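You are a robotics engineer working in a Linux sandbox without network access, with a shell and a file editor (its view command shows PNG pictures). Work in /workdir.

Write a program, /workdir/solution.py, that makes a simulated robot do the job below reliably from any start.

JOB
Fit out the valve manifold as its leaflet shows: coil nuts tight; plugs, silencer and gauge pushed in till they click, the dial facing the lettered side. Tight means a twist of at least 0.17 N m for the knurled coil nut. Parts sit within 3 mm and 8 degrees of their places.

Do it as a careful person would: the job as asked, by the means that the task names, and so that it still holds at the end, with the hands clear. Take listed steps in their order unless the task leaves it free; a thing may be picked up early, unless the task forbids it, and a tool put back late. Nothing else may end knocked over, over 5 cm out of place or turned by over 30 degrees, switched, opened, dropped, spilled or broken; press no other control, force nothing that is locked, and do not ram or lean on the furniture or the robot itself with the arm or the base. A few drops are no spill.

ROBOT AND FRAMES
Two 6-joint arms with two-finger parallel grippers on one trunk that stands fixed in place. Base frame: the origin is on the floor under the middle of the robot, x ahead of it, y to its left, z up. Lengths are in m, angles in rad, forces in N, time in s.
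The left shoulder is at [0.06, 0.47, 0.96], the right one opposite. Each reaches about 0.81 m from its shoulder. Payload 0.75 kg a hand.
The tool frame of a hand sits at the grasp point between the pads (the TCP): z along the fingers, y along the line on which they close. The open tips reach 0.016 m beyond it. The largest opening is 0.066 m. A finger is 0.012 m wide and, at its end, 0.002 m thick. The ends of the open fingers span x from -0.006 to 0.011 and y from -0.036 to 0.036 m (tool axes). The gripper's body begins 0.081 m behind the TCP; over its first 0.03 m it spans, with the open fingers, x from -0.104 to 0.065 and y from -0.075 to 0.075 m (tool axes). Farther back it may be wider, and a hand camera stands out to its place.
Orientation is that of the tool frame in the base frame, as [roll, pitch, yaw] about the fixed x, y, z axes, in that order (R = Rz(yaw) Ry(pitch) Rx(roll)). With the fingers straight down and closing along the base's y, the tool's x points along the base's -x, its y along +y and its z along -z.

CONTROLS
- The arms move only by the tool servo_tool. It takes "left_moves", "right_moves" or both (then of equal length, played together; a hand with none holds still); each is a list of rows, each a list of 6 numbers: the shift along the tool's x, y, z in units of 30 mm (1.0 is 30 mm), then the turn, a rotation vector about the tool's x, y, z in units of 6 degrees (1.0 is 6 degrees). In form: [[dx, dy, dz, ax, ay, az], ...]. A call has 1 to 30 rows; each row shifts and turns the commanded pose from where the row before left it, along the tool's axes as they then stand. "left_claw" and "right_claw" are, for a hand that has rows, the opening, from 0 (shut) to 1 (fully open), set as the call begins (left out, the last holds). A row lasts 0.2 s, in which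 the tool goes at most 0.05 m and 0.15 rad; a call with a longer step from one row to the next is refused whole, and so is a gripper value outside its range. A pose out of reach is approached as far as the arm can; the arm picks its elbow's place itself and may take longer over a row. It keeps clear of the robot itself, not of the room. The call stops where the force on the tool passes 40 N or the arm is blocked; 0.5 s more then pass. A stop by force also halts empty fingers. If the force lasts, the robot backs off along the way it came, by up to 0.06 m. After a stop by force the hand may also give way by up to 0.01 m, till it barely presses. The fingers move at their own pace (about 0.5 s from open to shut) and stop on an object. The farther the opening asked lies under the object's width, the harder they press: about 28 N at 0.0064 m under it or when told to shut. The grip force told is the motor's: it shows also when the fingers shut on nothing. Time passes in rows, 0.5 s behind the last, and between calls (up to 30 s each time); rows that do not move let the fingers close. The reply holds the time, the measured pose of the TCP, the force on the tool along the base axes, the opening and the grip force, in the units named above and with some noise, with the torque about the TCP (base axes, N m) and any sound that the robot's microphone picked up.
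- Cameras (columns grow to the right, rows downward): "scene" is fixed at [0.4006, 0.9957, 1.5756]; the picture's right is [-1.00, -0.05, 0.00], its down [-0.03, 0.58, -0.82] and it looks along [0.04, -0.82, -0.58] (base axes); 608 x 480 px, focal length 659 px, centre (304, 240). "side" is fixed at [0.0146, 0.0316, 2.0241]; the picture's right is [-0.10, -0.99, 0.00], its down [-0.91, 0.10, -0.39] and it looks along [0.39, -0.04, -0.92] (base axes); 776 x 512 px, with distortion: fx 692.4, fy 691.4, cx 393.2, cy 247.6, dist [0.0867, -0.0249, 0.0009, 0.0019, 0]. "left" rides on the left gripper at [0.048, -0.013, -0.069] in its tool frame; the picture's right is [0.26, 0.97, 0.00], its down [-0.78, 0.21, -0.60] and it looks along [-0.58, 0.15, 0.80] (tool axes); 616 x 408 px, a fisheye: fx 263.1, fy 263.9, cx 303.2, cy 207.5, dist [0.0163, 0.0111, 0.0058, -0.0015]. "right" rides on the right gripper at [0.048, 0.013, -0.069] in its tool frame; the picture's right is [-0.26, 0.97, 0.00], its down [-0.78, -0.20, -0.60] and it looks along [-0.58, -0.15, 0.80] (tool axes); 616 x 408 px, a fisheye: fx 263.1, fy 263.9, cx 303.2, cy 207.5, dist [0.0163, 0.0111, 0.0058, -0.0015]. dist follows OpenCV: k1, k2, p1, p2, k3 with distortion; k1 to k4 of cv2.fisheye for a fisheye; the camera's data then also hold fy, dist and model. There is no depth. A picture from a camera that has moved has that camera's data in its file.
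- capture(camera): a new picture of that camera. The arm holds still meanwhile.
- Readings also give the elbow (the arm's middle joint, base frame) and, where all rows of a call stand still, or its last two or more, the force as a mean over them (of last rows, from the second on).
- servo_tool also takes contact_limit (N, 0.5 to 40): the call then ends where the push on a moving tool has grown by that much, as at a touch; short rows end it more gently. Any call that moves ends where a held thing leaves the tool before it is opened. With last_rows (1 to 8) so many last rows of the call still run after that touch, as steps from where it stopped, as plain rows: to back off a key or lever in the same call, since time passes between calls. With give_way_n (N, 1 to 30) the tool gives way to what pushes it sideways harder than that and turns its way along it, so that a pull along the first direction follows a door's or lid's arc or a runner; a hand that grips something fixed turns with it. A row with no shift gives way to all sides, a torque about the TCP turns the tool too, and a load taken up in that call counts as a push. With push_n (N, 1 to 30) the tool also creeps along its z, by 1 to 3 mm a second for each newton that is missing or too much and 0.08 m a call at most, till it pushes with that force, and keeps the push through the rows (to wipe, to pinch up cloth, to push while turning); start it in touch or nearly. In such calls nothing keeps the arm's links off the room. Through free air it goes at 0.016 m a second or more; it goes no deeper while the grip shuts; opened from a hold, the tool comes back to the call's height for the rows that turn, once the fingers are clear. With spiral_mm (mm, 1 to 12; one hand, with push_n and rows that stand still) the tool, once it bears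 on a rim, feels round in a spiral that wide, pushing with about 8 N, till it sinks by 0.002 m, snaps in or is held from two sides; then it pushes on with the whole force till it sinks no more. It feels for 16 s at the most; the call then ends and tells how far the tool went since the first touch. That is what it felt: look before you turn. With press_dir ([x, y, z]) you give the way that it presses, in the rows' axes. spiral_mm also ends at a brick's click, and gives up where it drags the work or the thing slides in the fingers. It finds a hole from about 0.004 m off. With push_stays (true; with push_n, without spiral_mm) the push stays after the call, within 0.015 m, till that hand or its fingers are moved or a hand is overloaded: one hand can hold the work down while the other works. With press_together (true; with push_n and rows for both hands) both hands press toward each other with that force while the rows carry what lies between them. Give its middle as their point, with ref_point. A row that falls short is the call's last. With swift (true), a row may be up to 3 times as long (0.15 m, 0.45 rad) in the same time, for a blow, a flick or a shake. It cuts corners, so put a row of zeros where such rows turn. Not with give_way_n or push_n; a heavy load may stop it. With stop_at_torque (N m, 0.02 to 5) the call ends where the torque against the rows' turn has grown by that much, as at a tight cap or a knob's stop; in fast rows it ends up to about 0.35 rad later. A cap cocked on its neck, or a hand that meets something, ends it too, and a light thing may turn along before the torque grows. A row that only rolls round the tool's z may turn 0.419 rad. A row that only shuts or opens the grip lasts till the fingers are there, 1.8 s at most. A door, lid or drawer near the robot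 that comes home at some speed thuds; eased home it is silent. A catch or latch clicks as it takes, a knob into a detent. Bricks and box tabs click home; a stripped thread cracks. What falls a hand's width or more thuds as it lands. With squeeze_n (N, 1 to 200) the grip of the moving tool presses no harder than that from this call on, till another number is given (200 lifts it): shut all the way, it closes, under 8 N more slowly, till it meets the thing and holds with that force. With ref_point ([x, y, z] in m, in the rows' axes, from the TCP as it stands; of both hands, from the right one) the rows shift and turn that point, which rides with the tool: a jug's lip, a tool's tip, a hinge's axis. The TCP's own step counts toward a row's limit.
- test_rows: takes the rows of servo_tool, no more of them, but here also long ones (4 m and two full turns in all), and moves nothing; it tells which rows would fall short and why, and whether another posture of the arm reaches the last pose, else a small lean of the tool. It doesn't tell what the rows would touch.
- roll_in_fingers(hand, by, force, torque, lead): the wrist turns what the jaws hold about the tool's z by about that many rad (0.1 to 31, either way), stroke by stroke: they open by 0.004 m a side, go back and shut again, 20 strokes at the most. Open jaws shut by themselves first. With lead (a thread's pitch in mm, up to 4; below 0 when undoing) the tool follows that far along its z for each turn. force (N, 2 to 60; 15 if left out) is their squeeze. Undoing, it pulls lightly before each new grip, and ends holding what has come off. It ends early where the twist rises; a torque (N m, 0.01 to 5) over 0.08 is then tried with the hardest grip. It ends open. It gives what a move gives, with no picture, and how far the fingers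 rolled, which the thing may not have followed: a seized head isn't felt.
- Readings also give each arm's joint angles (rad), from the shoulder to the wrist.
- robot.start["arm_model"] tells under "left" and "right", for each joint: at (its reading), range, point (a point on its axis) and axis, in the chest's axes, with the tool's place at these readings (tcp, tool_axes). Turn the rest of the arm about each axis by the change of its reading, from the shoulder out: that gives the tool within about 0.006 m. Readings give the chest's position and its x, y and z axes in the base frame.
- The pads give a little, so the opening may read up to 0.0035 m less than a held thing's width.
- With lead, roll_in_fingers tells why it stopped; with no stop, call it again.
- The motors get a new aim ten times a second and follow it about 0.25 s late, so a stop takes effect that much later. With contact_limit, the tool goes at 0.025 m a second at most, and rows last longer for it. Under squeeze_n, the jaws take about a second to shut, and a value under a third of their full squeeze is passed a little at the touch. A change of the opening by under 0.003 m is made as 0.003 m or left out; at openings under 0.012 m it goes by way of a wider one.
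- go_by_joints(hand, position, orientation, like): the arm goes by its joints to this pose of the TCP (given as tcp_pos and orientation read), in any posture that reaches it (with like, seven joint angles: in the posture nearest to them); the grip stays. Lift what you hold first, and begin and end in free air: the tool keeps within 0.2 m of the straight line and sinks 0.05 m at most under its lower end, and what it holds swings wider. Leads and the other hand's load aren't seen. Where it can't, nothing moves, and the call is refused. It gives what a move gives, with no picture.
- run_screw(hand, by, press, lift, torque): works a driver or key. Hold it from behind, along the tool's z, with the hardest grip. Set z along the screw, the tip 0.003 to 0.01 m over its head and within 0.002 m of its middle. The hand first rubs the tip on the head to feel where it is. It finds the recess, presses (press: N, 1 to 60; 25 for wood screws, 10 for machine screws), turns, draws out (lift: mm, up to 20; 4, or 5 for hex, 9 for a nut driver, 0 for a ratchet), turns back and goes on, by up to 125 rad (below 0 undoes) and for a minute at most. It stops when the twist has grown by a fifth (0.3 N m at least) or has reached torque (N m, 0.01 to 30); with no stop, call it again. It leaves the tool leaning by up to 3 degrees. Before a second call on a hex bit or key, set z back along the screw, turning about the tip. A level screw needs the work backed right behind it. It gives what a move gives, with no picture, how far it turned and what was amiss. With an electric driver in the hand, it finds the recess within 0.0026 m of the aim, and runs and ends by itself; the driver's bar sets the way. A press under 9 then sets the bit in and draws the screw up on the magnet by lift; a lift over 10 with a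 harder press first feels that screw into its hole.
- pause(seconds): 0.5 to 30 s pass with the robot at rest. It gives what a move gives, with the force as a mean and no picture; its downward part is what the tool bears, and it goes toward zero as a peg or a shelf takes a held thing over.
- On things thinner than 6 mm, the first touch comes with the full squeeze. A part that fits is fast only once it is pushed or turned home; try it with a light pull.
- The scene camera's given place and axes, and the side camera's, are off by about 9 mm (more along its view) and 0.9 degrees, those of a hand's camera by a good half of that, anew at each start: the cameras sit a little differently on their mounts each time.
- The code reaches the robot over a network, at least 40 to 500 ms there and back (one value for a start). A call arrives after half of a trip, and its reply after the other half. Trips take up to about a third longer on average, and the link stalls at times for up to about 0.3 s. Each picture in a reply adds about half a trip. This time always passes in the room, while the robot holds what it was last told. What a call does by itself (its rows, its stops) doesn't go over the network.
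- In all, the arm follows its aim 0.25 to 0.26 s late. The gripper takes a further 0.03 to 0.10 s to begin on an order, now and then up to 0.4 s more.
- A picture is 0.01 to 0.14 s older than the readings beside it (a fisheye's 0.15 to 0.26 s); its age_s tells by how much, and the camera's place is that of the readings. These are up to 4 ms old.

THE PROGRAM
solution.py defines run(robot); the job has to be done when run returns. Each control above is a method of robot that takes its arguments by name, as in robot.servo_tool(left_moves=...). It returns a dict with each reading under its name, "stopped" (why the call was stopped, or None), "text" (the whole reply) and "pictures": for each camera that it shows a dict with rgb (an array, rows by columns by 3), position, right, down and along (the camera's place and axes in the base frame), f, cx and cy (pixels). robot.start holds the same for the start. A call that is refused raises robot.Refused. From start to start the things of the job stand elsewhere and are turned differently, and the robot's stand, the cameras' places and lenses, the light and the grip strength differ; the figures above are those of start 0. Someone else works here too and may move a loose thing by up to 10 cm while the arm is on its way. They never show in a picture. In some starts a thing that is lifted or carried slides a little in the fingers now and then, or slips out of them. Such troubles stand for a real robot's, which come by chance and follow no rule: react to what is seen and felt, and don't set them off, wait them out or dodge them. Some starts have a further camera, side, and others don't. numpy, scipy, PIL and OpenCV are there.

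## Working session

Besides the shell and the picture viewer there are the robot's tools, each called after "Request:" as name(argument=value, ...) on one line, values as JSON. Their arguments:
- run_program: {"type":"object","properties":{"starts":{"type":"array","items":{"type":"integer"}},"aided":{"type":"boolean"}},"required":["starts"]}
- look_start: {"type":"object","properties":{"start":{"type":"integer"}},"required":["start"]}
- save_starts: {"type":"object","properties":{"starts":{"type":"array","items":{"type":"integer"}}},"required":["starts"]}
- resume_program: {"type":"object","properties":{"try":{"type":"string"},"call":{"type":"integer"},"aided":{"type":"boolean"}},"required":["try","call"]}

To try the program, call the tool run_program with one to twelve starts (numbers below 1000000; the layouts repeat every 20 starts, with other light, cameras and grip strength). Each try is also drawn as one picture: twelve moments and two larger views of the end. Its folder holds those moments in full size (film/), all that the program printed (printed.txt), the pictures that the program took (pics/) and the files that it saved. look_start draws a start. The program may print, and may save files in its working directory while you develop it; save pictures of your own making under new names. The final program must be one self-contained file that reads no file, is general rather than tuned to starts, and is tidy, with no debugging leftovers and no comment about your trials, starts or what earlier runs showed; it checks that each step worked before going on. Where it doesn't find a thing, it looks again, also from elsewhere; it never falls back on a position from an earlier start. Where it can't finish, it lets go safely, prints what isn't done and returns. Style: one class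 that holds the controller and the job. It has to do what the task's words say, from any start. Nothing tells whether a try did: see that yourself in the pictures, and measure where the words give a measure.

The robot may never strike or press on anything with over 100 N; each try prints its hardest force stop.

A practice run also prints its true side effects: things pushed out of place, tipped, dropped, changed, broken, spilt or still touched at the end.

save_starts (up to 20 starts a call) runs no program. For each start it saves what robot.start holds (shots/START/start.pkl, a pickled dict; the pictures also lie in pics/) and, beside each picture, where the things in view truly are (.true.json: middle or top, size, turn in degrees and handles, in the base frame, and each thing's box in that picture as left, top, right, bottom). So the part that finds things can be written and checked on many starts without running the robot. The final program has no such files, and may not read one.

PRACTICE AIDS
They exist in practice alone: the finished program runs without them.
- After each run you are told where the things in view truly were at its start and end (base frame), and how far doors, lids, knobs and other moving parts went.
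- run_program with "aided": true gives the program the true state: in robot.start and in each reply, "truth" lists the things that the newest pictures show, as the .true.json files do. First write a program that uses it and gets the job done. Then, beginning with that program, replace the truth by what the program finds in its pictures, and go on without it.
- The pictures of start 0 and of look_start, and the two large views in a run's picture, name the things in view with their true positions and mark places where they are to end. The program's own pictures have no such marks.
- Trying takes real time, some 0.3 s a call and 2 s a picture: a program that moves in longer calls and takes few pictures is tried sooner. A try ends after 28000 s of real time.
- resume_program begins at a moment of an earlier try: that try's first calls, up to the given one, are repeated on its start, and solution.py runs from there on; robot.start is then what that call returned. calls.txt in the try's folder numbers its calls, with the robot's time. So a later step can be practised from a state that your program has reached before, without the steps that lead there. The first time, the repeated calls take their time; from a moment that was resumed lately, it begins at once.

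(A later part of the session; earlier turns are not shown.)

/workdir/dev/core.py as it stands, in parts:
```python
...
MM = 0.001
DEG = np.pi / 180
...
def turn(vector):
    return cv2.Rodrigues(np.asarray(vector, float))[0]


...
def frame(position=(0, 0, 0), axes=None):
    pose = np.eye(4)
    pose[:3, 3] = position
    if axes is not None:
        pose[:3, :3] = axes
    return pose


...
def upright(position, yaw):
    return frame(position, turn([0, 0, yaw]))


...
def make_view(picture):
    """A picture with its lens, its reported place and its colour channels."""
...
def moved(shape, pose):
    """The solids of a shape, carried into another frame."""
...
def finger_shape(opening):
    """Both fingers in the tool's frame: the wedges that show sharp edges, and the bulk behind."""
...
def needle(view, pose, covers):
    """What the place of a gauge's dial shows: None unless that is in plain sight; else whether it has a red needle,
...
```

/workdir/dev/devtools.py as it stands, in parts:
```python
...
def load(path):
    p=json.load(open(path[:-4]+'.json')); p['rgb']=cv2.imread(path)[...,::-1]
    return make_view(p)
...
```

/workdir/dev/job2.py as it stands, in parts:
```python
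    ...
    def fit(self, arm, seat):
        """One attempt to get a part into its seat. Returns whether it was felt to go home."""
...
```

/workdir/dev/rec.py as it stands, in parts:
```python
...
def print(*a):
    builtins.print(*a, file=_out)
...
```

```bash
cd /workdir/dev; cat core.py | head -20; cat mk.sh; cat > t20.py <<'E'
from devtools import *
import glob,sys,re
def one(run):
    d='/workdir/runs/'+run; out=[]
    log=pickle.load(open(d+'/log.pkl','rb')); f=open(d+'/views.pkl','rb'); M=[]
    while True:
        try: M.append(pickle.load(f))
        except EOFError: break
    call=0
    for l in open(d+'/dbg.txt'):
        m=re.match(r' #(\d+)\[',l)
        if m: call=int(m.group(1))
        m=re.match(r'fit(\d+) (.*gauge) sup (\S+) .*\[(.*)\] \[(.*)\]',l)
        if m and float(m.group(3))>(0.69 if m.group(2)=='gauge' else 0.5):
            me=[x for x in M if x['i']>call][0]
            v=make_view(log[me['i']][2]['pictures'][me['arm']]); v.pose=me['pose']; v.covers=moved(finger_shape(me['opening']),me['mount'])
            pose=frame(np.array(m.group(4).split(),float)*MM,turn(np.array(m.group(5).split(),float)*DEG))
            for k,p in enumerate((pose,pose@upright((-.0007,0,0),np.pi))):
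                x=needle(v,p,v.covers)
                if x is not None: out.append((run,int(m.group(1)),m.group(2)[0],k,x.found,x.roll/DEG,x.top,*x.spreads))
    return out
R=[]
for d in sorted(glob.glob('/workdir/runs/039*')+glob.glob('/workdir/runs/04[01]*')):
    try: R+=one(d.split('/')[-1])
    except Exception as e: print(d,e)
pickle.dump(R,open('/tmp/R.pkl','wb'))
print(Counter((r[2],r[3],bool(r[4])) for r in R))
for r in R:
    if r[3]==1 or not r[4] or abs(r[5])>8: print(r[0][:3],r[0][9:],r[1],r[2],'back' if r[3] else 'front',r[4],'%.0f %.2f %.1f %.1f'%r[5:],end=' | ')
E
time timeout 560 python3 t20.py
```

```text
"""Fit out a valve manifold: coils, coil nuts, blanking plugs, silencer and gauge."""
from collections import Counter
from functools import lru_cache
from itertools import permutations, product
from types import SimpleNamespace as Record

import cv2
import numpy as np
from scipy.ndimage import map_coordinates
from scipy.spatial.transform import Rotation

MM = 0.001
DEG = np.pi / 180
UP = np.array([0.0, 0.0, 1.0])
YAWS = np.arange(24) * 15 * DEG


# ---------------------------------------------------------------- rigid motions

def turn(vector):
cd /workdir/dev; cat geo.py vis.py det.py kin.py > core.py
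if [ -n "$1" ]; then cat core.py ctl.py dbg.py "$@" rec.py > ../solution.py; fi
/workdir/runs/039_start16 [Errno 2] No such file or directory: '/workdir/runs/039_start16/views.pkl'
Counter({('g', 0, True): 120, ('h', 0, True): 93, ('g', 1, False): 33, ('s', 0, True): 23, ('h', 1, False): 5, ('s', 1, True): 2, ('g', 1, True): 1, ('h', 1, True): 1, ('s', 1, False): 1})
039 23 196 g back False 140 0.03 41.6 66.3 | 039 23 197 g back False -40 0.05 50.4 76.3 | 039 58 123 s back True -3 0.12 0.8 10.8 | 039 9 164 g back False 43 0.07 29.1 53.9 | 039 9 165 g back False -92 0.05 49.6 97.4 | 039 9 166 g back False -44 0.09 19.9 69.9 | 039 9 167 h back False -112 0.07 26.7 34.4 | 039 9 191 g back False -15 0.03 18.9 33.0 | 039 9 192 g back False -72 0.02 22.6 63.3 | 039 9 194 g back False 144 0.02 15.1 63.8 | 040 16 242 g back False 66 0.04 38.4 54.2 | 040 16 243 g back False -59 0.04 51.6 60.4 | 040 16 244 g back False 92 0.03 50.7 66.9 | 040 16 245 h back False 176 0.10 39.6 57.8 | 040 16 246 g back False -100 0.04 43.2 68.0 | 040 23 258 g back False -135 0.04 34.4 42.9 | 040 23 259 g back False 165 0.04 44.6 58.3 | 040 23 260 g back False 14 0.06 40.9 66.2 | 040 23 262 g back False -36 0.03 49.2 82.7 | 040 23 263 g back False 155 0.04 39.3 47.8 | 040 27 175 g back False -89 0.02 40.4 43.3 | 040 27 176 g back False 142 0.02 48.0 66.7 | 040 27 178 h back False -28 0.03 27.6 48.7 | 040 27 179 g back False 54 0.03 43.1 100.6 | 040 4 233 g back False -166 0.45 3.8 34.7 | 040 58 241 g back False -125 0.03 31.8 48.7 | 040 58 242 g back False -98 0.02 33.6 79.4 | 040 6 230 g back False -3 0.05 27.2 51.2 | 040 6 272 g back False -140 0.05 22.0 32.8 | 040 6 310 g back False -76 0.05 33.9 81.1 | 041 67 113 h front True 9 0.28 0.2 13.7 | 041 67 147 g back False 131 0.08 23.0 125.9 | 041 67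 156 g back False -140 0.04 23.9 86.3 | 041 67 159 g back True 87 0.74 2.4 15.1 | 041 67 172 h front True -11 0.22 0.2 10.8 | 041 67 174 h front True -11 0.22 0.2 10.3 | 041 67 176 h front True -11 0.23 0.2 9.3 | 041 67 178 h front True -11 0.22 0.2 10.2 | 041 67 180 h front True -11 0.23 0.2 10.1 | 041 67 182 h front True -10 0.23 0.2 10.4 | 041 67 184 h front True -11 0.24 0.2 9.6 | 041 67 186 h front True -11 0.23 0.2 10.5 | 041 67 195 g back False 147 0.02 20.6 81.3 | 041 67 196 g back False 153 0.05 35.2 62.3 | 041 67 197 g back False -127 0.03 31.9 76.2 | 041 67 198 h back True 130 0.10 2.6 20.9 | 041 67 200 h back False -160 0.05 35.0 104.2 | 041 67 202 h back False -173 0.05 39.2 77.6 | 041 69 115 h front True -14 0.40 0.1 13.6 | 041 69 117 h front True -15 0.40 0.1 13.7 | 041 69 119 h front True -14 0.41 0.1 13.7 | 041 69 121 h front True -15 0.40 0.1 14.0 | 041 69 148 g back False -69 0.09 14.4 53.3 | 041 69 149 g back False -150 0.10 27.6 110.3 | 041 76 132 h front True -10 0.33 0.2 12.2 | 041 76 134 h front True -10 0.32 0.2 12.6 | 041 76 136 h front True -16 0.37 0.2 13.9 | 041 76 138 h front True -14 0.37 0.2 12.6 | 041 76 164 s back True 0 0.31 0.2 13.1 | 041 76 180 s back False 167 0.04 26.7 58.1 | 
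real	0m55.131s
user	0m28.652s
sys	0m22.226s
```

```bash
cd /workdir/dev; cat v.sh; grep -n "CHECKPOINT\|^fitting\|plan \|SEATED gauge\|heard" ../runs/041_start76/dbg.txt | cut -c1-200 | tail -40
```

```text
# v.sh RUN_startS A B
sed -n $2,$3p /workdir/runs/$1/dbg.txt | grep -v "^absorb\|manifold sup" | cut -c1-${4:-170}
773:CHECKPOINT pluginportA call 438 clock 4186
774:plan True  1.83 [0.   0.   0.02 0.   3.14 0.  ] [ 0.52 -0.3   0.77] 0 -> [ 0.4  -0.08  0.8 ] 0
800: #451[994] r servo 10 push_n=25.00 spiral_mm=3.50 p [399.  -81.3 822. ] F [3 3 5] w 13.0 g 32 Tz 0.05 stopped in row 10 (right hand): it sank and bears again, or is held from two sides; the co the
807:CHECKPOINT pluginportB call 454 clock 4225
808:plan True  0.45 [0.   0.   0.03 0.   3.14 0.  ] [ 0.59 -0.3   0.77] 0 -> [ 0.4  -0.13  0.8 ] 0
834: #467[1023] r servo 10 push_n=22.00 spiral_mm=3.50 p [ 400.3 -124.3  821.2] F [2 4 5] w 15.4 g 32 Tz 0.02 stopped in row 10 (right hand): it sank and bears again, or is held from two sides; the co
841:CHECKPOINT silencerinportR call 470 clock 4258
842:plan True  7.22 [-0.    0.    0.04 -0.    2.97 -0.  ] [ 0.59 -0.22  0.77] 0 -> [0.4  0.01 0.8 ] 0
947:fitting the gauge in port P: the gauge doesn't go on
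959:SEATED gauge in port P [0. 0. 0. 0. 0. 0.]
964:SEATED gauge in port P [0. 0. 0. 0. 0. 0.]
969:SEATED gauge in port P [  0.11   0.14  13.53  -0.58   0.29 133.51]
979:plan False  72.27 [-0.01 -0.    0.03  0.    1.57  0.  ] [ 0.43 -0.28  0.76] 90 -> [ 0.41 -0.29  0.76] 90
995:plan True  29.56 [-0.01  0.    0.03  0.    2.27  0.  ] [ 0.41 -0.3   0.76] 90 -> [0.4  0.01 0.8 ] 0
998:fitting the gauge in port P: the gauge isn't where it was
1011:plan True  29.49 [-0.01  0.    0.03 -0.    2.27 -0.  ] [ 0.41 -0.3   0.76] 90 -> [0.4  0.01 0.8 ] 0
1045:SEATED gauge in port P [  -0.3     0.15    1.68    0.37    0.39 -177.6 ]
1046:plan True  11.77 [-0.    0.    0.04  0.    3.14  0.  ] [0.4  0.01 0.8 ] 0 -> [0.4  0.01 0.8 ] 0
1057: #577[1290] r servo 10 push_n=14.00 p [400.7   6.8 836.3] F [-2 -4 17] w 38.6 g 32 Tz -0.03  heard: snap
1065:SEATED gauge in port P [ -0.03   0.1    0.22   1.55   0.7  179.41]
1066:plan True  13.81 [-0.    0.    0.04  0.    3.14  0.  ] [0.4  0.01 0.8 ] 1 -> [0.4  0.01 0.8 ] 0
1075:fitting the gauge in port P: the gauge slipped out of the fingers
1081:SEATED gauge in port P [ -0.18  -0.09   1.14   0.07   0.04 179.4 ]
1082:plan True  12.2 [ 0.   -0.    0.04  0.    3.14  0.  ] [0.4  0.01 0.8 ] 0 -> [0.4  0.01 0.8 ] 0
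1092:fitting the gauge in port P: the gauge slipped out of the fingers
1098:SEATED gauge in port P [-0.01 -0.01  1.22  0.   -0.34 -1.31]
1103:SEATED gauge in port P [0. 0. 0. 0. 0. 0.]
1108:SEATED gauge in port P [  0.09  -0.01   0.79   1.29   0.62 178.62]
1109:plan True  13.68 [-0.   -0.    0.04  0.    3.14  0.  ] [0.4  0.01 0.8 ] 1 -> [0.4  0.01 0.8 ] 0
1120:fitting the gauge in port P: the gauge slipped out of the fingers
1125:SEATED gauge in port P [-0.69 -0.19  4.26  0.81 -3.51  0.08]
1126:plan True  8.54 [0.   0.   0.04 0.   3.14 0.  ] [0.4  0.01 0.8 ] 4 -> [0.4  0.01 0.8 ] 0
1129:fitting the gauge in port P: the gauge isn't where it was
1134:SEATED gauge in port P [  0.05   0.1    0.21   1.87   0.75 179.43]
1135:plan True  11.78 [-0.    0.    0.04  0.    3.14  0.  ] [0.39 0.01 0.8 ] 1 -> [0.39 0.   0.8 ] 0
1145:fitting the gauge in port P: the gauge slipped out of the fingers
1151:SEATED gauge in port P [ -0.15  -0.07   0.98  -2.05  -0.37 179.37]
1152:plan True  7.95 [ 0.   -0.    0.04  0.    3.14  0.  ] [0.39 0.   0.8 ] 1 -> [0.39 0.   0.8 ] 0
1166:SEATED gauge in port P [-0.95 -0.17  2.15  0.76 -1.78 -0.06]
1167:CHECKPOINT gaugeinportP call 637 clock 4751
```

```bash
cd /workdir/dev; grep -n "CHECKPOINT\|^fitting\|plan \|SEATED gauge\|heard" ../runs/041_start69/dbg.txt | cut -c1-200 | tail -40; echo; grep -n "CHECKPOINT\|^fitting\|plan \|SEATED gauge\|heard" ../runs/041_start67/dbg.txt | cut -c1-200 | tail -32
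```

```text
868:SEATED gauge in port P [ -0.29  -0.11 -13.3   -0.69  -1.07 158.61]
881:plan True  25.32 [ 0.   -0.01  0.04 -1.87  1.87  0.59] [ 0.43 -0.26  0.75] 71 -> [0.39 0.01 0.8 ] 0
914:SEATED gauge in port P [ -0.02  -0.04   0.23  -0.92  -0.23 179.82]
919:SEATED gauge in port P [0. 0. 0. 0. 0. 0.]
924:SEATED gauge in port P [ -0.27  -0.12 -13.19  -0.58  -1.12 158.37]
941:plan False ROUGH 33.79 [ 0.   -0.01  0.04 -1.86 -1.17 -0.01] [0.4  0.15 0.76] 77 -> [ 0.41 -0.27  0.76] 77
970:plan True  74.58 [-0.    0.01  0.03  1.7   1.7  -0.79] [ 0.39 -0.25  0.75] 65 -> [0.39 0.01 0.8 ] 0
1002:SEATED gauge in port P [   0.13   -0.29    2.3     1.55    2.04 -111.31]
1007:SEATED gauge in port P [  -0.2     0.02    2.12    0.68   -0.63 -104.73]
1008:plan True  11.07 [ 0.   -0.    0.04 -2.13  2.13  0.19] [0.39 0.01 0.8 ] 1 -> [0.39 0.01 0.8 ] 0
1011:fitting the gauge in port P: the gauge isn't where it was
1015:SEATED gauge in port P [   0.1    -0.08    0.18   -0.25    0.75 -107.59]
1020:SEATED gauge in port P [  -0.13    0.11    1.94    0.27   -0.66 -105.64]
1021:plan True  11.57 [ 0.   -0.    0.04 -2.13  2.13  0.19] [0.39 0.01 0.8 ] 1 -> [0.39 0.01 0.8 ] 0
1092: #547[1143] r servo 10 push_n=18.00 spiral_mm=3.50 p [395.   12.7 836.1] F [ -9 -11  -2] w 21.0 g 29 Tz -0.01 stopped in row 10 (right hand): it sank and bears again, or is held from two sides; t
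1098:SEATED gauge in port P [ -0.76   0.01   1.27  -0.73   0.14 179.53]
1099:plan True  12.63 [0.   0.   0.04 0.   3.14 0.  ] [0.39 0.01 0.8 ] 0 -> [0.4  0.01 0.8 ] 0
1108:fitting the gauge in port P: the gauge slipped out of the fingers
1113:SEATED gauge in port P [  0.08   0.03   5.98  -0.37   0.24 -94.27]
1117:SEATED gauge in port P [  -0.42    0.3    10.66    1.19   -2.52 -113.57]
1118:plan True  14.15 [ 0.   -0.    0.04 -2.13  2.13  0.19] [0.39 0.01 0.81] 2 -> [0.4  0.01 0.8 ] 0
1121:fitting the gauge in port P: the gauge isn't where it was
1124:SEATED gauge in port P [ -0.    -0.14  14.87   0.25  -0.62 123.12]
1128:SEATED gauge in port P [  -0.44    0.35   10.89    1.1    -2.82 -114.17]
1129:plan True  14.59 [ 0.   -0.    0.04 -2.13  2.13  0.19] [0.39 0.01 0.81] 3 -> [0.4  0.01 0.8 ] 0
1132:fitting the gauge in port P: the gauge isn't where it was
1135:SEATED gauge in port P [ 0.59  0.36 20.47  0.77  3.56 96.68]
1139:SEATED gauge in port P [  -0.51    0.34   10.73    1.49   -2.99 -114.99]
1140:plan True  14.51 [ 0.   -0.    0.04  3.14 -0.   -0.  ] [0.39 0.01 0.81] 3 -> [0.4  0.01 0.8 ] 0
1143:fitting the gauge in port P: the gauge isn't where it was
1146:SEATED gauge in port P [  0.08  -0.1    9.02   0.31   0.87 -94.38]
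1150:SEATED gauge in port P [  0.11  -0.03   9.47   1.33  -0.18 173.93]
1151:plan True  14.18 [0.   0.   0.04 0.   3.14 0.  ] [0.4  0.01 0.81] 1 -> [0.4  0.01 0.8 ] 0
1154:fitting the gauge in port P: the gauge isn't where it was
1157:SEATED gauge in port P [  0.06   0.15   1.31  -0.98  -0.3  -89.85]
1161:SEATED gauge in port P [  -0.38    0.25   10.66    1.11   -2.2  -114.57]
1162:plan True  14.23 [ 0.   -0.    0.04 -2.13  2.13  0.19] [0.39 0.01 0.81] 2 -> [0.4  0.01 0.8 ] 0
1165:fitting the gauge in port P: the gauge isn't where it was
1168:SEATED gauge in port P [ 0.48  0.23 19.71  1.    2.45 95.78]
1172:SEATED gauge in port P [  -0.42    0.32    9.99    1.13   -2.66 -115.43]

793:SEATED gauge in port P [ -0.28  -0.03 -13.88   0.66  -0.3  -93.11]
806:plan True  37.29 [-0.01 -0.    0.03  2.85  0.    1.33] [ 0.44 -0.25  0.76] 89 -> [0.4  0.01 0.8 ] 0
838:SEATED gauge in port P [  -0.71   -0.06    0.2     1.72    0.25 -175.21]
839:plan True  13.27 [-0.   -0.    0.04  0.    3.14  0.  ] [0.39 0.01 0.8 ] 1 -> [0.4  0.01 0.8 ] 0
850: #439[973] r servo 10 push_n=14.00 p [396.6  11.9 832.5] F [ 3  7 18] w 38.5 g 30 Tz -0.04  heard: snap
858:SEATED gauge in port P [ -0.13   0.09   0.14   1.24   0.62 179.08]
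859:plan True  15.8 [-0.   -0.    0.04  0.    3.14  0.  ] [0.4  0.01 0.8 ] 1 -> [0.4  0.01 0.8 ] 0
870:fitting the gauge in port P: the gauge slipped out of the fingers
876:SEATED gauge in port P [ -0.72   0.27  20.85   1.14  -4.   -92.7 ]
880:SEATED gauge in port P [-0.21  0.13 10.61 -0.64 -1.58 -5.09]
881:plan True  8.77 [ 0.   -0.    0.04 -2.13  2.13  0.19] [0.4  0.01 0.81] 2 -> [0.4  0.01 0.8 ] 0
884:fitting the gauge in port P: the gauge isn't where it was
887:SEATED gauge in port P [  0.57  -0.04  -1.04  -1.79   2.25 -93.99]
891:SEATED gauge in port P [  -0.02    0.28    8.69   -0.12   -0.04 -143.02]
895:SEATED gauge in port P [  -0.36    0.5    10.66    0.34   -3.9  -113.85]
982:plan True  99.9 [ 0.01 -0.    0.04  0.   -2.27  0.  ] [0.42 0.09 0.77] 0 -> [0.4  0.01 0.8 ] 0
986:fitting the gauge in port P: the gauge isn't where it was
1008:plan True  72.82 [-0.    0.    0.04  2.13  2.13 -0.19] [0.4  0.05 0.77] 0 -> [0.4  0.01 0.8 ] 0
1011:fitting the gauge in port P: the gauge isn't where it was
1032:fitting the gauge in port P: the right hand can't take it where it lies
1052:plan True  5.93 [-0.    0.    0.04  0.    3.14  0.  ] [0.4  0.02 0.8 ] 8 -> [0.4  0.01 0.8 ] 0
1061: #520[1351] l servo 5  p [402.3  25.6 879.7] F [ 0  0 -8] w 38.5 g 30 Tz 0.00  heard: pop
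1162:fitting the gauge in port P: the gauge doesn't go on
1173:SEATED gauge in port P [0. 0. 0. 0. 0. 0.]
1178:SEATED gauge in port P [ 0.02  0.01  6.18 -0.4   0.04 86.76]
1183:SEATED gauge in port P [ -0.04  -0.32  -9.47   1.71   2.33 -95.9 ]
1196:plan True  81.81 [ 0.01  0.    0.03 -0.   -2.27  0.  ] [0.41 0.2  0.76] 89 -> [0.4  0.02 0.8 ] 0
1236:SEATED gauge in port P [   0.04   -0.07    0.34   -1.54    0.16 -148.99]
1237:plan True  3.42 [0.   0.   0.04 0.   3.14 0.  ] [0.4  0.02 0.8 ] 1 -> [0.4  0.02 0.8 ] 0
1248: #603[1545] l servo 10 push_n=14.00 p [404.2  23.1 836. ] F [ 1  0 18] w 38.7 g 30 Tz -0.01  heard: snap
1256:SEATED gauge in port P [-0.06  0.06  0.17 -0.26 -0.44  0.1 ]
1257:CHECKPOINT gaugeinportP call 607 clock 4956
```

```bash
cd /workdir/dev; cat pic.py; sh v.sh 041_start69 1085 1135 190
```

```text
# pic.py RUN cols scale fitnumbers... : tiles crops round the green outline
import sys,cv2,numpy as np
from devtools import tile
run,cols,half=sys.argv[1],int(sys.argv[2]),int(sys.argv[3]); ims=[]
for n in sys.argv[4:]:
    r=run
    if ':' in n: r,n=n.split(':'); r=run.split('_')[0]+'_start'+r
    im=cv2.imread('/workdir/runs/%s/fit%03d.jpg'%(r,int(n)))
    m=(im[...,1].astype(int)-np.maximum(im[...,0],im[...,2])>110); ys,xs=np.nonzero(m)
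    cy,cx=(int(np.median(ys)),int(np.median(xs))) if len(ys) else (400,600)
    im=cv2.copyMakeBorder(im,half,half,half,half,0)[cy:cy+2*half,cx:cx+2*half].copy()
    im=cv2.resize(im,(1500//cols,1500//cols)) if 2*half>1500//cols else im
    cv2.putText(im,r[9:]+':'+n,(5,20),0,0.7,(0,255,255),2); ims.append(im)
tile(ims,'/tmp/a.jpg',cols)
   line [-2.28  0.74 25.63]
 #545[1134] r servo 3  p [395.7  10.7 853. ] F [4 4 3] w 21.0 g 29 Tz 0.04 
   at [ 0.22  0.12 17.07]
 #546[1135] r servo 4  p [395.1  10.1 847.6] F [ 2  1 12] w 21.0 g 29 Tz 0.02 
   at [-0.42 -0.69 11.69]
 #547[1143] r servo 10 push_n=18.00 spiral_mm=3.50 p [395.   12.7 836.1] F [ -9 -11  -2] w 21.0 g 29 Tz -0.01 stopped in row 10 (right hand): it sank and bears again, or is held from two sid
 #548[1144] r servo 2 claw=0.56 p [395.5  13.9 836.3] F [ 7 10  1] w 37.2 g 0 Tz 0.03 
 #549[1146] r servo 5  p [395.2  13.8 882.8] F [-1 -2 -7] w 37.2 g 0 Tz -0.02 
fit180 seated gauge sup 0.94 0.88 70 [395.18  11.22 801.27] [ -0.41   0.23 180.  ]
SEATED gauge in port P [ -0.76   0.01   1.27  -0.73   0.14 179.53]
plan True  12.63 [0.   0.   0.04 0.   3.14 0.  ] [0.39 0.01 0.8 ] 0 -> [0.4  0.01 0.8 ] 0
 #551[1152] r servo 17 claw=0.81 p [394.    8.7 885.3] F [3 3 4] w 54.2 g 0 Tz 0.01 
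fit181 gauge sup 0.68 0.71 118 [394.71  10.69 800.29] [ -0.15   0.15 179.89]
 #553[1155] r servo 11  p [395.5  12.6 842.2] F [3 3 3] w 54.2 g 0 Tz 0.03 
fit182 gauge sup 0.43 0.58 118 [394.78  10.5  799.72] [   0.46   -0.11 -179.98]
   pick miss [ 0.9  -1.81 -2.3   0.29  0.1   0.48]
   pick miss [ 0.9  -1.81 -2.3   0.29  0.1   0.48]
 #555[1157] r servo 4 claw=0.00 p [395.4  10.6 839.4] F [5 5 8] w 38.9 g 29 Tz -0.03 
 #556[1162] r servo 28  p [390.2   2.6 839.5] F [-5 -7 -1] w 0.0 g 18 Tz -0.05 stopped in row 18 (right hand): the held thing left the tool; the commanded pose is now th
fitting the gauge in port P: the gauge slipped out of the fingers
 #557[1163] r servo 2 claw=0.24 p [391.    2.9 838.9] F [ 8 11  2] w 16.0 g 0 Tz 0.00 
 #558[1165] r servo 5  p [391.2   3.7 887.8] F [-15 -21  -4] w 16.0 g 0 Tz 0.02 
fit184 seated gauge sup 0.25 0.45 46 [395.1    9.19 805.04] [ -0.37   0.24 -93.73]
SEATED gauge in port P [  0.08   0.03   5.98  -0.37   0.24 -94.27]
 #560[1169] r servo 12 claw=1.00 p [ 378.7 -110.4  899.3] F [ 9 11 -3] w 65.7 g 0 Tz 0.08 
fit186 seated gauge sup 0.83 0.73 30 [394.59   9.45 809.72] [   1.2    -2.51 -113.04]
SEATED gauge in port P [  -0.42    0.3    10.66    1.19   -2.52 -113.57]
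plan True  14.15 [ 0.   -0.    0.04 -2.13  2.13  0.19] [0.39 0.01 0.81] 2 -> [0.4  0.01 0.8 ] 0
 #562[1174] r servo 14 claw=0.54 p [391.9  12.8 891.1] F [-12 -23  -3] w 35.7 g 0 Tz 0.09 
fit187 gauge sup 0.15 0.39 57 [397.9   20.37 807.75] [   1.08   -2.59 -112.52]
fitting the gauge in port P: the gauge isn't where it was
fit189 seated gauge sup 0.15 0.38 70 [395.02   9.02 813.93] [  0.26  -0.62 123.65]
SEATED gauge in port P [ -0.    -0.14  14.87   0.25  -0.62 123.12]
 #565[1179] r servo 14 claw=1.00 p [ 379.4 -109.4  897.6] F [ 9 11 -2] w 65.7 g 0 Tz 0.02 
fit191 seated gauge sup 0.86 0.73 29 [394.58   9.5  809.94] [   1.12   -2.81 -113.63]
SEATED gauge in port P [  -0.44    0.35   10.89    1.1    -2.82 -114.17]
plan True  14.59 [ 0.   -0.    0.04 -2.13  2.13  0.19] [0.39 0.01 0.81] 3 -> [0.4  0.01 0.8 ] 0
 #567[1184] r servo 14 claw=0.54 p [392.5  11.2 893.8] F [-13 -22  -3] w 35.7 g 0 Tz 0.04 
fit192 gauge sup 0.15 0.24 118 [396.56  -3.14 813.62] [   1.1    -2.76 -115.96]
fitting the gauge in port P: the gauge isn't where it was
fit194 seated gauge sup 0.15 0.44 63 [395.61   9.53 819.53] [ 0.76  3.57 97.22]
SEATED gauge in port P [ 0.59  0.36 20.47  0.77  3.56 96.68]
```

```bash
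cd /workdir/dev; python3 pic.py 041_start69 3 250 180 181 184 186 187 76:164 76:180 67:159 67:198
```

```text
(no output)
```

View /tmp/a.jpg

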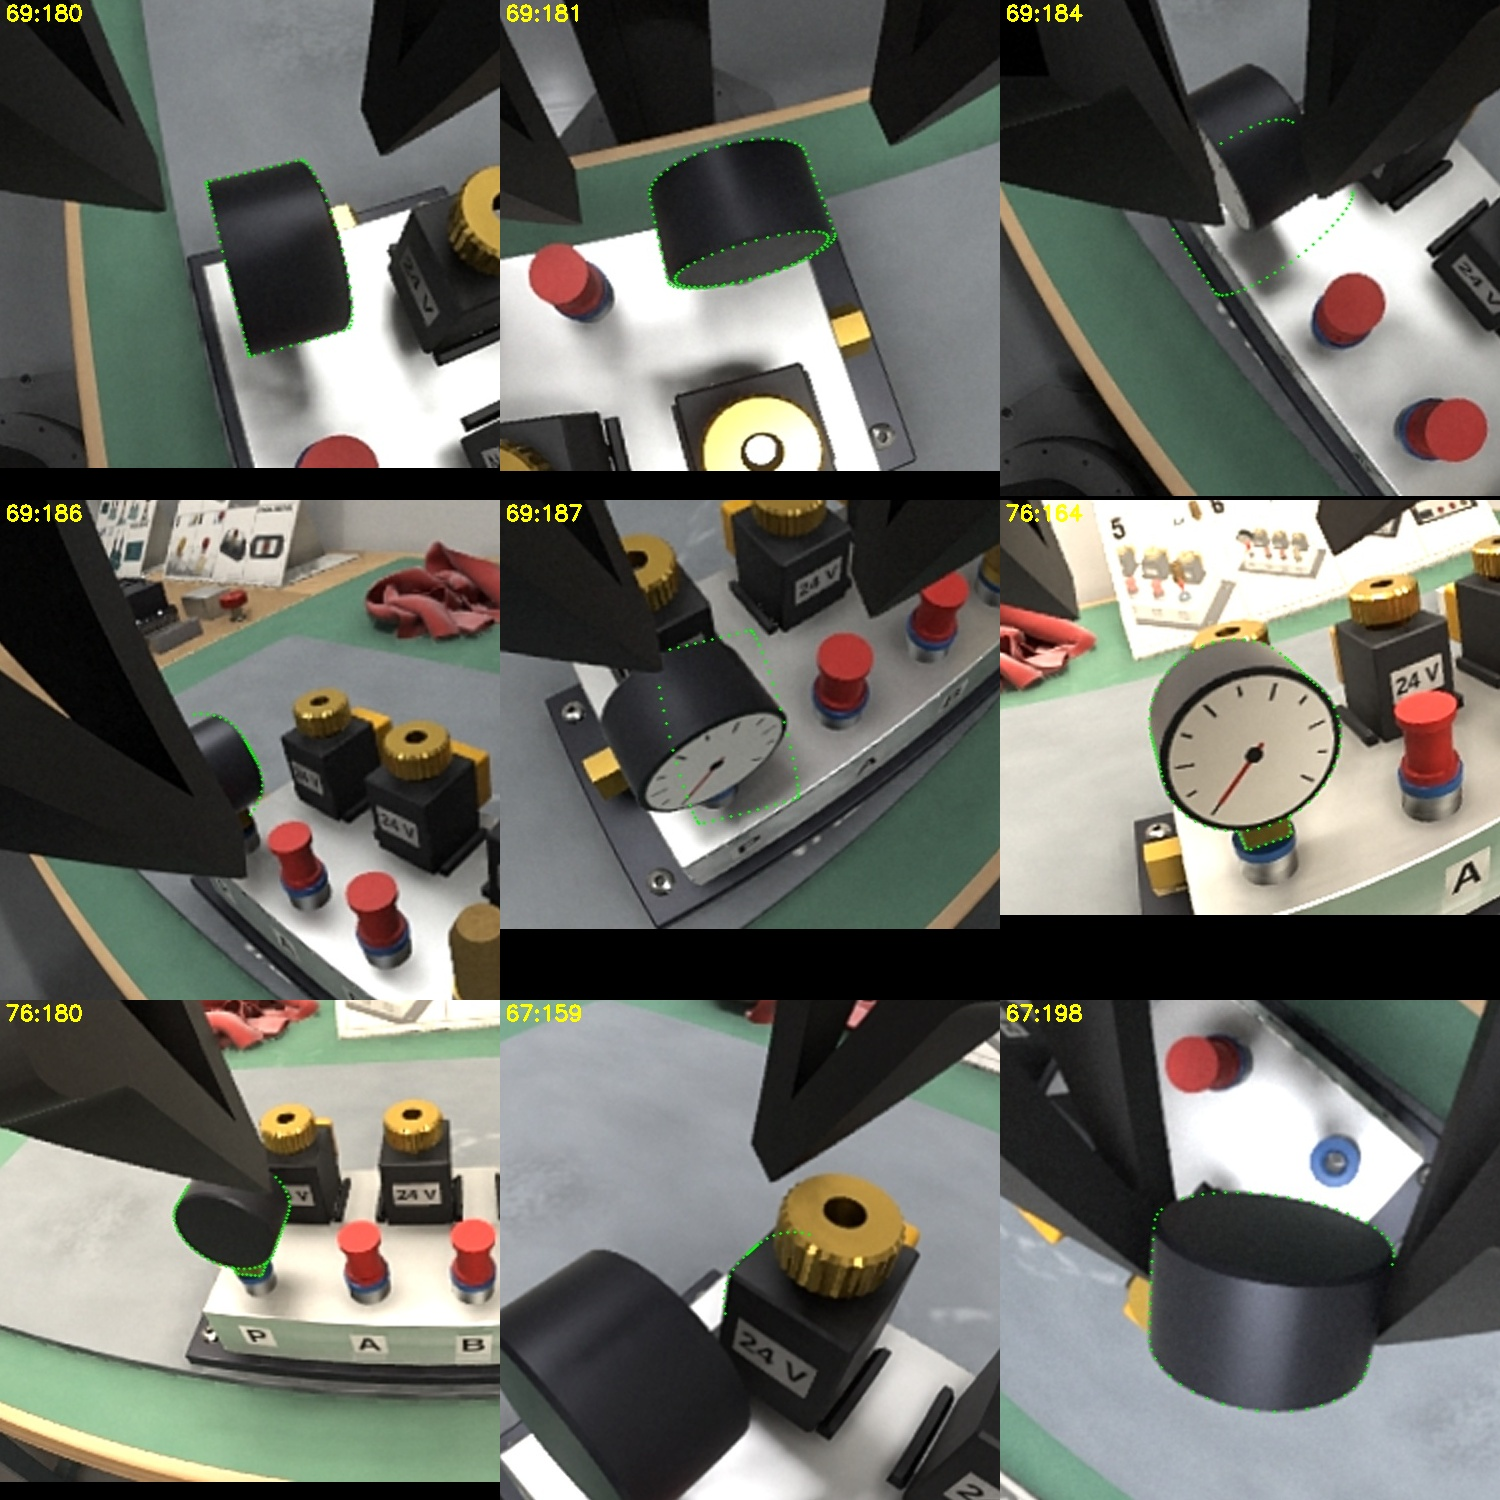

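```bash
cd /workdir/dev; python3 - <<'E'
import pickle,numpy as np
R=pickle.load(open('/tmp/R.pkl','rb'))
A=np.array([r[5:] for r in R if r[3]==0 and r[4]])
np.set_printoptions(precision=2,suppress=True)
print(np.percentile(A,[0,1,5,50,95,99,100],axis=0))
E
grep -n "CHECKPOINT\|^fitting\|plan \|SEATED coil nut" ../runs/041_start75/dbg.txt | cut -c1-160 | sed -n 8,30p;  grep -n "CHECKPOINT\|^fitting\|plan \|SEATED coil nut" ../runs/041_start76/dbg.txt | cut -c1-160 | sed -n 8,30p
```

```text
[[-15.68   0.09   0.09   6.89]
 [-14.53   0.1    0.09   8.15]
 [-10.78   0.11   0.13   8.99]
 [ -0.62   0.22   0.25  12.59]
 [  4.28   0.37   0.75  15.12]
 [  7.65   0.41   0.86  15.78]
 [  8.68   0.48   0.94  16.28]]
258:CHECKPOINT coil3 call 110 clock 2949
259:plan True  11.34 [-0.    0.    0.02  0.    3.14  0.  ] [0.49 0.13 0.74] 0 -> [0.43 0.05 0.82] 0
294:fitting the coil nut 1: the coil nut isn't on its thread
300:SEATED coil nut 1 [ 2.    1.07  9.96 -3.59 16.88 -0.29]
305:SEATED coil nut 1 [-0.24  2.67 -3.45 -1.03 13.31 -0.8 ]
310:SEATED coil nut 1 [ -0.96   8.07  -2.88 -12.63 -27.26   3.1 ]
315:plan False ROUGH 18.75 [-0.    0.   -0.    0.02  0.02  1.57] [0.44 0.08 0.8 ] 178 -> [0.57 0.25 0.76] 178
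335:plan True  6.49 [ 0.   -0.    0.02  0.    3.14  0.  ] [0.49 0.19 0.74] 0 -> [0.43 0.05 0.82] 0
406:SEATED coil nut 1 [ 0.49 -0.14  0.34  0.69  0.53  1.41]
407:CHECKPOINT coilnut1 call 210 clock 3384
408:plan True  4.41 [0.   0.   0.02 0.   3.14 0.  ] [0.49 0.26 0.74] 0 -> [0.43 0.11 0.82] 0
479:SEATED coil nut 2 [ 0.61 -0.07  0.95  0.49  0.89  1.48]
480:CHECKPOINT coilnut2 call 264 clock 3563
481:plan False  149.27 [ 0.01  0.   -0.    0.   -0.96 -0.  ] [0.57 0.25 0.76] 153 -> [0.41 0.25 0.76] 90
491:fitting the coil nut 3: the fingers didn't get round the coil nut
494:plan False  149.27 [ 0.01  0.   -0.    0.   -0.96 -0.  ] [0.57 0.25 0.76] 153 -> [0.41 0.25 0.76] 90
497:fitting the coil nut 3: the coil nut isn't where it was
504:plan False  150.36 [ 0.01  0.   -0.    0.   -0.87  0.  ] [0.57 0.25 0.76] 158 -> [0.42 0.25 0.76] 90
513:fitting the coil nut 3: the fingers didn't get round the coil nut
516:plan False  150.36 [ 0.01  0.   -0.    0.   -0.87  0.  ] [0.57 0.25 0.76] 158 -> [0.42 0.25 0.76] 90
519:fitting the coil nut 3: the coil nut isn't where it was
526:plan False  163.78 [ 0.01  0.   -0.01  0.   -0.79  0.  ] [0.57 0.25 0.76] 178 -> [0.41 0.25 0.76] 90
542:plan False  83.91 [-0.01  0.    0.01  0.    2.36  0.  ] [0.41 0.25 0.76] 90 -> [0.42 0.25 0.75] 0
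264:CHECKPOINT coil3 call 111 clock 2864
265:plan True  7.13 [-0.    0.    0.02  0.    3.14  0.  ] [0.49 0.13 0.74] 0 -> [0.43 0.05 0.82] 0
341:SEATED coil nut 1 [ 0.25 -0.03 -0.72  0.86 -0.08 -2.22]
342:CHECKPOINT coilnut1 call 170 clock 3060
343:plan True  6.39 [0.   0.   0.02 0.   3.14 0.  ] [0.49 0.19 0.75] 0 -> [0.43 0.1  0.82] 0
378:fitting the coil nut 2: the coil nut isn't on its thread
384:SEATED coil nut 2 [  3.88   2.29  11.06 -17.32  16.99  -0.28]
389:SEATED coil nut 2 [-5.7  -3.73  8.94 -3.29 -6.19 -0.8 ]
394:SEATED coil nut 2 [ 0.64  4.02 10.15  7.86 11.75 -0.24]
408:plan False ROUGH 16.76 [-0.01  0.    0.    1.22 -0.65  2.69] [0.43 0.13 0.81] 126 -> [0.43 0.25 0.76] 126
428:plan False  160.91 [ 0.01  0.   -0.01 -0.   -0.79  0.  ] [0.41 0.25 0.76] 179 -> [0.41 0.25 0.76] 90
445:plan False  84.14 [-0.01  0.    0.01  0.    2.36  0.  ] [0.42 0.25 0.76] 90 -> [0.42 0.25 0.75] 0
464:plan True  4.58 [0.   0.   0.02 0.   3.14 0.  ] [0.42 0.25 0.75] 0 -> [0.43 0.1  0.82] 0
565:SEATED coil nut 2 [0.37 0.   0.11 1.   0.58 1.86]
566:CHECKPOINT coilnut2 call 319 clock 3791
567:plan True  4.8 [0.   0.   0.02 0.   3.14 0.  ] [0.49 0.26 0.75] 0 -> [0.43 0.16 0.82] 0
570:fitting the coil nut 3: the coil nut isn't where it was
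577:plan True  4.89 [0.   0.   0.02 0.   3.14 0.  ] [0.57 0.25 0.75] 0 -> [0.43 0.16 0.82] 0
655:SEATED coil nut 3 [ 0.49 -0.03  0.1   0.1   0.61  1.84]
656:CHECKPOINT coilnut3 call 388 clock 4025
726:CHECKPOINT R call 417 clock 4134
733:plan True  1.8 [0.   0.   0.02 0.   3.14 0.  ] [ 0.52 -0.21  0.76] 0 -> [ 0.4  -0.04  0.8 ] 0
773:CHECKPOINT pluginportA call 438 clock 4186
```

```bash
cd /workdir/dev; sh v.sh 041_start75 259 294 170; echo; sh v.sh 041_start76 343 378 170; echo; sh v.sh 041_start76 464 520 150
```

```text
plan True  11.34 [-0.    0.    0.02  0.    3.14  0.  ] [0.49 0.13 0.74] 0 -> [0.43 0.05 0.82] 0
 #111[227] l servo 30 claw=0.58 p [487.4 127.9 862.7] F [ 2 -2  5] w 38.4 g 0 Tz 0.03 
 #112[228] l servo 4 claw=0.58 p [487.2 127.5 792.2] F [ 4 -4  4] w 38.4 g 0 Tz 0.01 
fit036 coil nut sup 0.86 0.86 155 [486.8  126.03 747.07] [  -0.05   -0.26 -179.24]
 #114[231] l servo 7  p [486.3 126.4 767.7] F [ 1 -1  3] w 38.4 g 0 Tz 0.01 
fit037 coil nut sup 0.85 0.99 154 [487.16 126.92 747.44] [  -0.03   -0.4  -179.35]
   pick miss [-0.88  0.57 -0.68  0.24  0.06 -0.21]
   pick miss [-0.88  0.57 -0.68  0.24  0.06 -0.21]
 #116[233] l servo 4 claw=0.00 p [485.9 126.3 766.8] F [-5  5  4] w 22.3 g 33 Tz -0.03 
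 #117[235] l servo 5  p [484.7 126.9 809.5] F [ 1  0 -6] w 22.3 g 34 Tz 0.03 
 #118[241] l servo 27  p [428.5  50.6 871.3] F [1 0 3] w 22.3 g 32 Tz 0.00 
fit038 held coil nut sup 0.86 0.97 113 [426.98  51.53 852.81] [  0.46   0.86 -45.53]
   held change [-0.36 -0.29  0.93  0.04  0.68 -0.  ]
   line [-0.12  0.17 30.86]
 #120[243] l servo 4  p [427.4  50.9 861.7] F [ 14 -15  -3] w 22.3 g 33 Tz -0.04 
   at [-0.89  0.12 20.9 ]
fit040 held coil nut sup 0.97 0.98 115 [426.1   51.46 843.12] [ -0.05  -0.41 -45.51]
   held change [ 0.08 -0.07 -0.06 -0.05 -0.3  -0.  ]
   line [-1.29  0.09 19.9 ]
 #122[244] l servo 2  p [428.2  50.2 862.1] F [-15  14   0] w 22.3 g 33 Tz 0.04 
   at [-0.53 -0.5  20.31]
 #123[246] l servo 6  p [430.7  48.7 851.5] F [-5  5 11] w 22.0 g 33 Tz 0.01 
   at [ 1.96 -2.16  9.7 ]
 #124[249] l servo 8 stop_at_torque=0.15 p [427.   44.7 851.9] F [-5  1 10] w 22.0 g 34 Tz 0.10 
 #125[251] l servo 5  p [428.2  56.1 853.7] F [ 0  1 -7] w 22.0 g 33 Tz -0.03 
   at [ 2.19  4.7  11.92]
 #126[252] l servo 2  p [428.7  56.3 854. ] F [ 0  0 -2] w 22.0 g 33 Tz 0.02 
 #127[253] l servo 2 claw=0.58 p [429.   56.7 854.6] F [-2  2 -2] w 38.1 g 0 Tz 0.03 
 #128[256] l servo 15  p [429.1  56.6 855.1] F [-2  3 -3] w 38.1 g 0 Tz -0.01 
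 #129[258] l servo 4  p [428.5  51.8 844.4] F [ 5 -5  3] w 38.1 g 0 Tz 0.01 
 #130[259] l servo 2 claw=0.00 p [427.2  51.4 844.5] F [-13  15  -3] w 7.1 g 33 Tz -0.05 
fitting the coil nut 1: the coil nut isn't on its thread

plan True  6.39 [0.   0.   0.02 0.   3.14 0.  ] [0.49 0.19 0.75] 0 -> [0.43 0.1  0.82] 0
 #171[332] l servo 30 claw=0.58 p [476.5 155.9 889.1] F [ 8 -7 -2] w 38.1 g 0 Tz -0.01 
 #172[336] l servo 15 claw=0.58 p [492.9 193.6 791.8] F [1 0 2] w 38.1 g 0 Tz -0.04 
fit046 coil nut sup 0.9 0.99 155 [492.38 193.81 749.38] [  -0.14   -0.06 -135.27]
 #174[338] l servo 6  p [490.6 192.4 771.1] F [0 0 3] w 38.1 g 0 Tz 0.01 
fit047 coil nut sup 0.81 1.0 155 [492.71 194.01 750.03] [  -0.42   -0.2  -135.19]
   pick miss [-2.76 -0.36 -1.5  -0.06  0.09 -0.49]
   pick miss [-2.76 -0.36 -1.5  -0.06  0.09 -0.49]
 #176[340] l servo 4 claw=0.00 p [490.6 192.6 770.8] F [-2  1  5] w 22.1 g 32 Tz 0.00 
 #177[342] l servo 5  p [489.7 192.9 815.5] F [-1  0 -7] w 22.1 g 32 Tz -0.01 
 #178[346] l servo 20  p [430.7 101.4 874.5] F [ 2 -1  3] w 22.1 g 32 Tz -0.05 
fit048 held coil nut sup 0.82 1.0 102 [428.21 103.65 854.04] [  0.97   1.56 -45.47]
   held change [-0.69 -0.24  0.23  0.04  1.55 -0.  ]
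   line [-0.84 -0.01 29.97]
 #180[349] l servo 4  p [430.8 102.6 864.8] F [ 13 -12  -1] w 22.1 g 32 Tz -0.03 
   at [-0.46  0.79 20.15]
fit050 held coil nut sup 0.89 1.0 102 [428.58 104.4  844.28] [  0.13   0.6  -45.6 ]
   held change [ 0.01 -0.04  0.02 -0.    0.34 -0.  ]
   line [-0.33  0.91 19.72]
 #182[350] l servo 2  p [432.2 102.4 863.4] F [ 14 -10  -2] w 22.1 g 32 Tz -0.02 
   at [ 1.31  0.55 18.26]
 #183[352] l servo 6  p [433.5 100.4 854.6] F [ 6 -4 13] w 22.1 g 32 Tz -0.08 
   at [ 2.73 -1.58  9.46]
 #184[354] l servo 8 stop_at_torque=0.15 p [425.3  93.3 852.5] F [ 0 -6 11] w 22.4 g 32 Tz 0.09 
 #185[356] l servo 5  p [431.  111.2 855.9] F [-12  10  -1] w 22.1 g 32 Tz 0.03 
   at [ 4.58  6.85 10.72]
 #186[357] l servo 2  p [431.9 111.4 856.2] F [ 6 -6  1] w 22.1 g 32 Tz 0.00 
 #187[358] l servo 2 claw=0.58 p [431.9 111.5 856.1] F [ 5 -3  1] w 38.1 g 0 Tz 0.03 
 #188[362] l servo 15  p [432.2 112.1 856.3] F [ 2 -1  0] w 38.1 g 0 Tz -0.04 
 #189[363] l servo 5  p [429.4 104.8 847.9] F [ 5 -5  2] w 38.1 g 0 Tz -0.07 
 #190[364] l servo 2 claw=0.00 p [428.6 103.8 847.8] F [ 6 -6  4] w 7.3 g 32 Tz -0.02 
fitting the coil nut 2: the coil nut isn't on its thread

plan True  4.58 [0.   0.   0.02 0.   3.14 0.  ] [0.42 0.25 0.75] 0 -> [0.43 0.1  0.82] 0
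 #253[609] l servo 30 claw=0.58 p [424.9 255.1 822.4] F [ 1 -1  3] w 38.1 g 0 Tz -0.02 
 #254[610] l servo 2 claw=0.58 p [426.6 254.2 798.9] F [ 3 -2  4] w 38.1 g 0 Tz -0.07 
fit071 coil nut sup 0.93 1.0 155 [423.22 254.01 748.83] [ -0.07   0.02 -30.78]
 #256[613] l servo 8  p [419.8 254.  770.2] F [-3  2  3] w 38.1 g 0 Tz 0.04 
fit072 coil nut sup 0.83 1.0 154 [421.93 254.4  749.55] [ -0.03  -0.12 -30.81]
   pick miss [ 1.6  -1.45 -1.07  0.35  0.07  0.17]
   pick miss [ 1.6  -1.45 -1.07  0.35  0.07  0.17]
 #258[615] l servo 4 claw=0.00 p [419.6 254.5 769.8] F [0 1 4] w 23.0 g 32 Tz 0.04 
 #259[616] l servo 5  p [420.8 254.7 814.2] F [-2  1 -7] w 23.0 g 32 Tz 0.02 
 #260[619] l servo 11  p [428.6 109.4 869.3] F [-8  8  0] w 23.0 g 32 Tz 0.02 
fit073 held coil nut sup 0.75 1.0 122 [429.54 107.82 849.3 ] [  0.96   1.39 -45.71]
   held change [ 0.05 -0.46  0.26  0.14  0.91 -0.  ]
   line [ 0.92  3.74 25.24]
 #262[621] l servo 3  p [426.7 105.2 868.1] F [ 13 -12  -2] w 23.0 g 32 Tz -0.06 
   at [-0.69 -1.04 24.09]
fit075 held coil nut sup 0.69 1.0 124 [427.65 103.18 848.51] [ -0.13  -0.07 -45.39]
   held change [-0.26 -0.12  0.36 -0.01  0.1  -0.  ]
   line [-1.  -0.6 24.6]
 #264[623] l servo 3  p [426.1 106.2 857.6] F [-8  6  0] w 23.0 g 32 Tz 0.04 
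   at [-1.61  0.46 14.08]
fit077 held coil nut sup 0.79 1.0 124 [427.09 104.19 837.98] [  0.01   0.05 -45.53]
   held change [ 0.06 -0.01 -0.03  0.   -0.18  0.  ]
   line [-1.92  0.62 13.67]
 #266[625] l servo 2  p [428.4 104.5 858.8] F [-11  10  -1] w 23.0 g 32 Tz 0.09 
   at [ 0.42 -1.02 14.91]
 #267[627] l servo 5  p [430.2 103.9 853.2] F [-1  0  8] w 22.4 g 32 Tz -0.05 
   at [ 2.24 -1.88  9.33]
 #268[629] l servo 8 stop_at_torque=0.15 p [424.4  99.6 852.4] F [-3 -2 12] w 22.1 g 32 Tz 0.06 
 #269[630] l servo 4  p [433.1 106.6 856.2] F [-12  10  -1] w 22.1 g 32 Tz 0.05 
   at [ 2.49  4.93 12.33]
 #270[632] l servo 5  p [435.2 107.8 895.9] F [-2  0 -6] w 22.1 g 32 Tz -0.01 
 #271[638] l servo 26  p [426.3 106.8 875.1] F [ 2 -3  3] w 22.1 g 32 Tz -0.06 
fit079 held coil nut sup 0.71 1.0 110 [428.11 104.33 857.48] [  1.85   4.69 -45.55]
   held change [ 0.89  0.28  2.03 -0.04  5.01 -0.03]
   line [-0.55  0.81 33.46]
 #273[640] l servo 5  p [424.6 106.6 861.3] F [ 12 -10  -2] w 22.1 g 32 Tz -0.04 
   at [-1.32 -0.32 19.93]
fit081 held coil nut sup 0.79 1.0 106 [427.11 103.41 844.23] [  0.4    1.08 -45.83]
   held change [-0.32 -0.02  0.26 -0.01  0.64 -0.  ]
   line [-2.13 -0.3  19.95]
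 #275[643] l servo 2  p [426.9 107.7 858.9] F [ 11 -12  -3] w 22.1 g 32 Tz 0.02 
   at [ 0.47  0.51 17.71]
 #276[645] l servo 5  p [425.8 107.5 850.5] F [-3  3 16] w 22.1 g 32 Tz -0.05 
   at [-0.66  0.3   9.27]
 #277[647] l servo 8 stop_at_torque=0.15 p [430.  104.2 847.8] F [ 1 -3  2] w 22.1 g 32 Tz 0.01 
 #278[649] l servo 5  p [431.3 102.6 847.9] F [-10   7  -5] w 22.1 g 32 Tz 0.01 
```

```bash
cd /workdir/dev; cat > t21.py <<'E'
import glob,re,numpy as np
np.set_printoptions(precision=1,suppress=True,linewidth=150)
rows=[]
for d in sorted(glob.glob('/workdir/runs/03[6-9]*')+glob.glob('/workdir/runs/04*')):
    try: L=[l for l in open(d+'/dbg.txt') if not l.startswith('absorb')]
    except: continue
    vec=lambda l:np.array(re.search(r'\[([^\]]*)\]',l[l.index(' p ') if ' p ' in l else 0:]).group(1).split(),float)
    for i,l in enumerate(L[:-9]):
        if 'stop_at_torque=0.15' in l and L[i+2].startswith('   at'):
            j=i-1 if L[i-1].startswith('   at') else i-2
            if not L[j].startswith('   at'): continue
            a=vec(L[j]); b=a+vec(l)-vec(L[j-1]); c=vec(L[i+2])
            eng='claw' in L[i+4]
            bad=any("isn't on its thread" in x for x in L[i:i+10])
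            rows.append((np.linalg.norm(a[:2]),a[2],np.linalg.norm(b[:2]),b[2],np.linalg.norm(c[:2]),c[2],eng,bad,d[14:],i,j==i-2,'stopped' in l))
print(len(rows))
for r in sorted(rows,key=lambda r:r[0]):
    if r[0]>1.9 or not r[6] or r[7] or r[4]>3.5 or r[5]>10.5: print('%.1f %.1f | %.1f %.1f | %.1f %.1f'%r[:6],'ENG' if r[6] else 'no','BAD'*r[7],*r[8:])
ok=np.array([r[:6] for r in rows if r[6] and not r[7]]); print(len(ok)); print(np.percentile(ok,[0,5,50,95,99,100],axis=0))
E
python3 t21.py
```

```text
146
0.2 2.7 | 5.5 2.5 | 6.0 3.0 ENG  040_start31 422 False True
0.3 0.8 | 3.4 0.9 | 3.7 1.5 ENG  039_start1 447 False True
0.6 8.4 | 4.2 7.8 | 3.5 8.1 ENG  039_start9 527 False False
0.7 8.2 | 4.4 7.4 | 4.1 8.7 ENG  038_start60 405 False False
2.0 10.4 | 4.5 10.5 | 2.8 11.9 ENG BAD 040_start58 668 False False
2.4 8.2 | 4.2 7.3 | 1.2 8.2 ENG  038_start58 349 False False
2.4 9.9 | 6.2 10.0 | 1.4 9.9 ENG  041_start68 421 False False
2.5 9.8 | 7.0 9.2 | 1.3 9.2 ENG  041_start78 430 False False
2.6 10.3 | 6.1 9.7 | 1.0 10.4 ENG  040_start6 596 False False
2.7 9.1 | 8.2 7.4 | 0.8 8.2 ENG  040_start2 461 False False
2.8 8.0 | 1.1 5.7 | 1.2 6.0 ENG  039_start1 390 False False
2.9 9.7 | 6.4 10.1 | 5.2 11.9 ENG BAD 041_start75 263 False False
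2.9 9.3 | 7.1 8.5 | 5.5 12.3 no  041_start76 465 False False
2.9 9.9 | 6.2 9.0 | 0.9 9.3 ENG  041_start72 427 False False
3.2 9.5 | 10.3 7.4 | 8.2 10.7 ENG BAD 041_start76 343 False False
3.5 9.4 | 7.8 9.2 | 5.4 17.0 no  040_start9 586 False False
3.7 6.5 | 2.5 2.8 | 3.4 3.0 ENG  040_start58 843 False False
141
[[ 0.   0.8  0.2  0.9  0.2  1.4]
 [ 0.2  7.   0.5  4.5  0.4  4.9]
 [ 0.7  8.5  2.6  7.2  1.4  7.5]
 [ 2.4 10.   6.2  9.   3.3  9.6]
 [ 2.9 10.3  7.6  9.8  4.  10.4]
 [ 3.7 10.8  8.2 10.   6.  10.4]]
```

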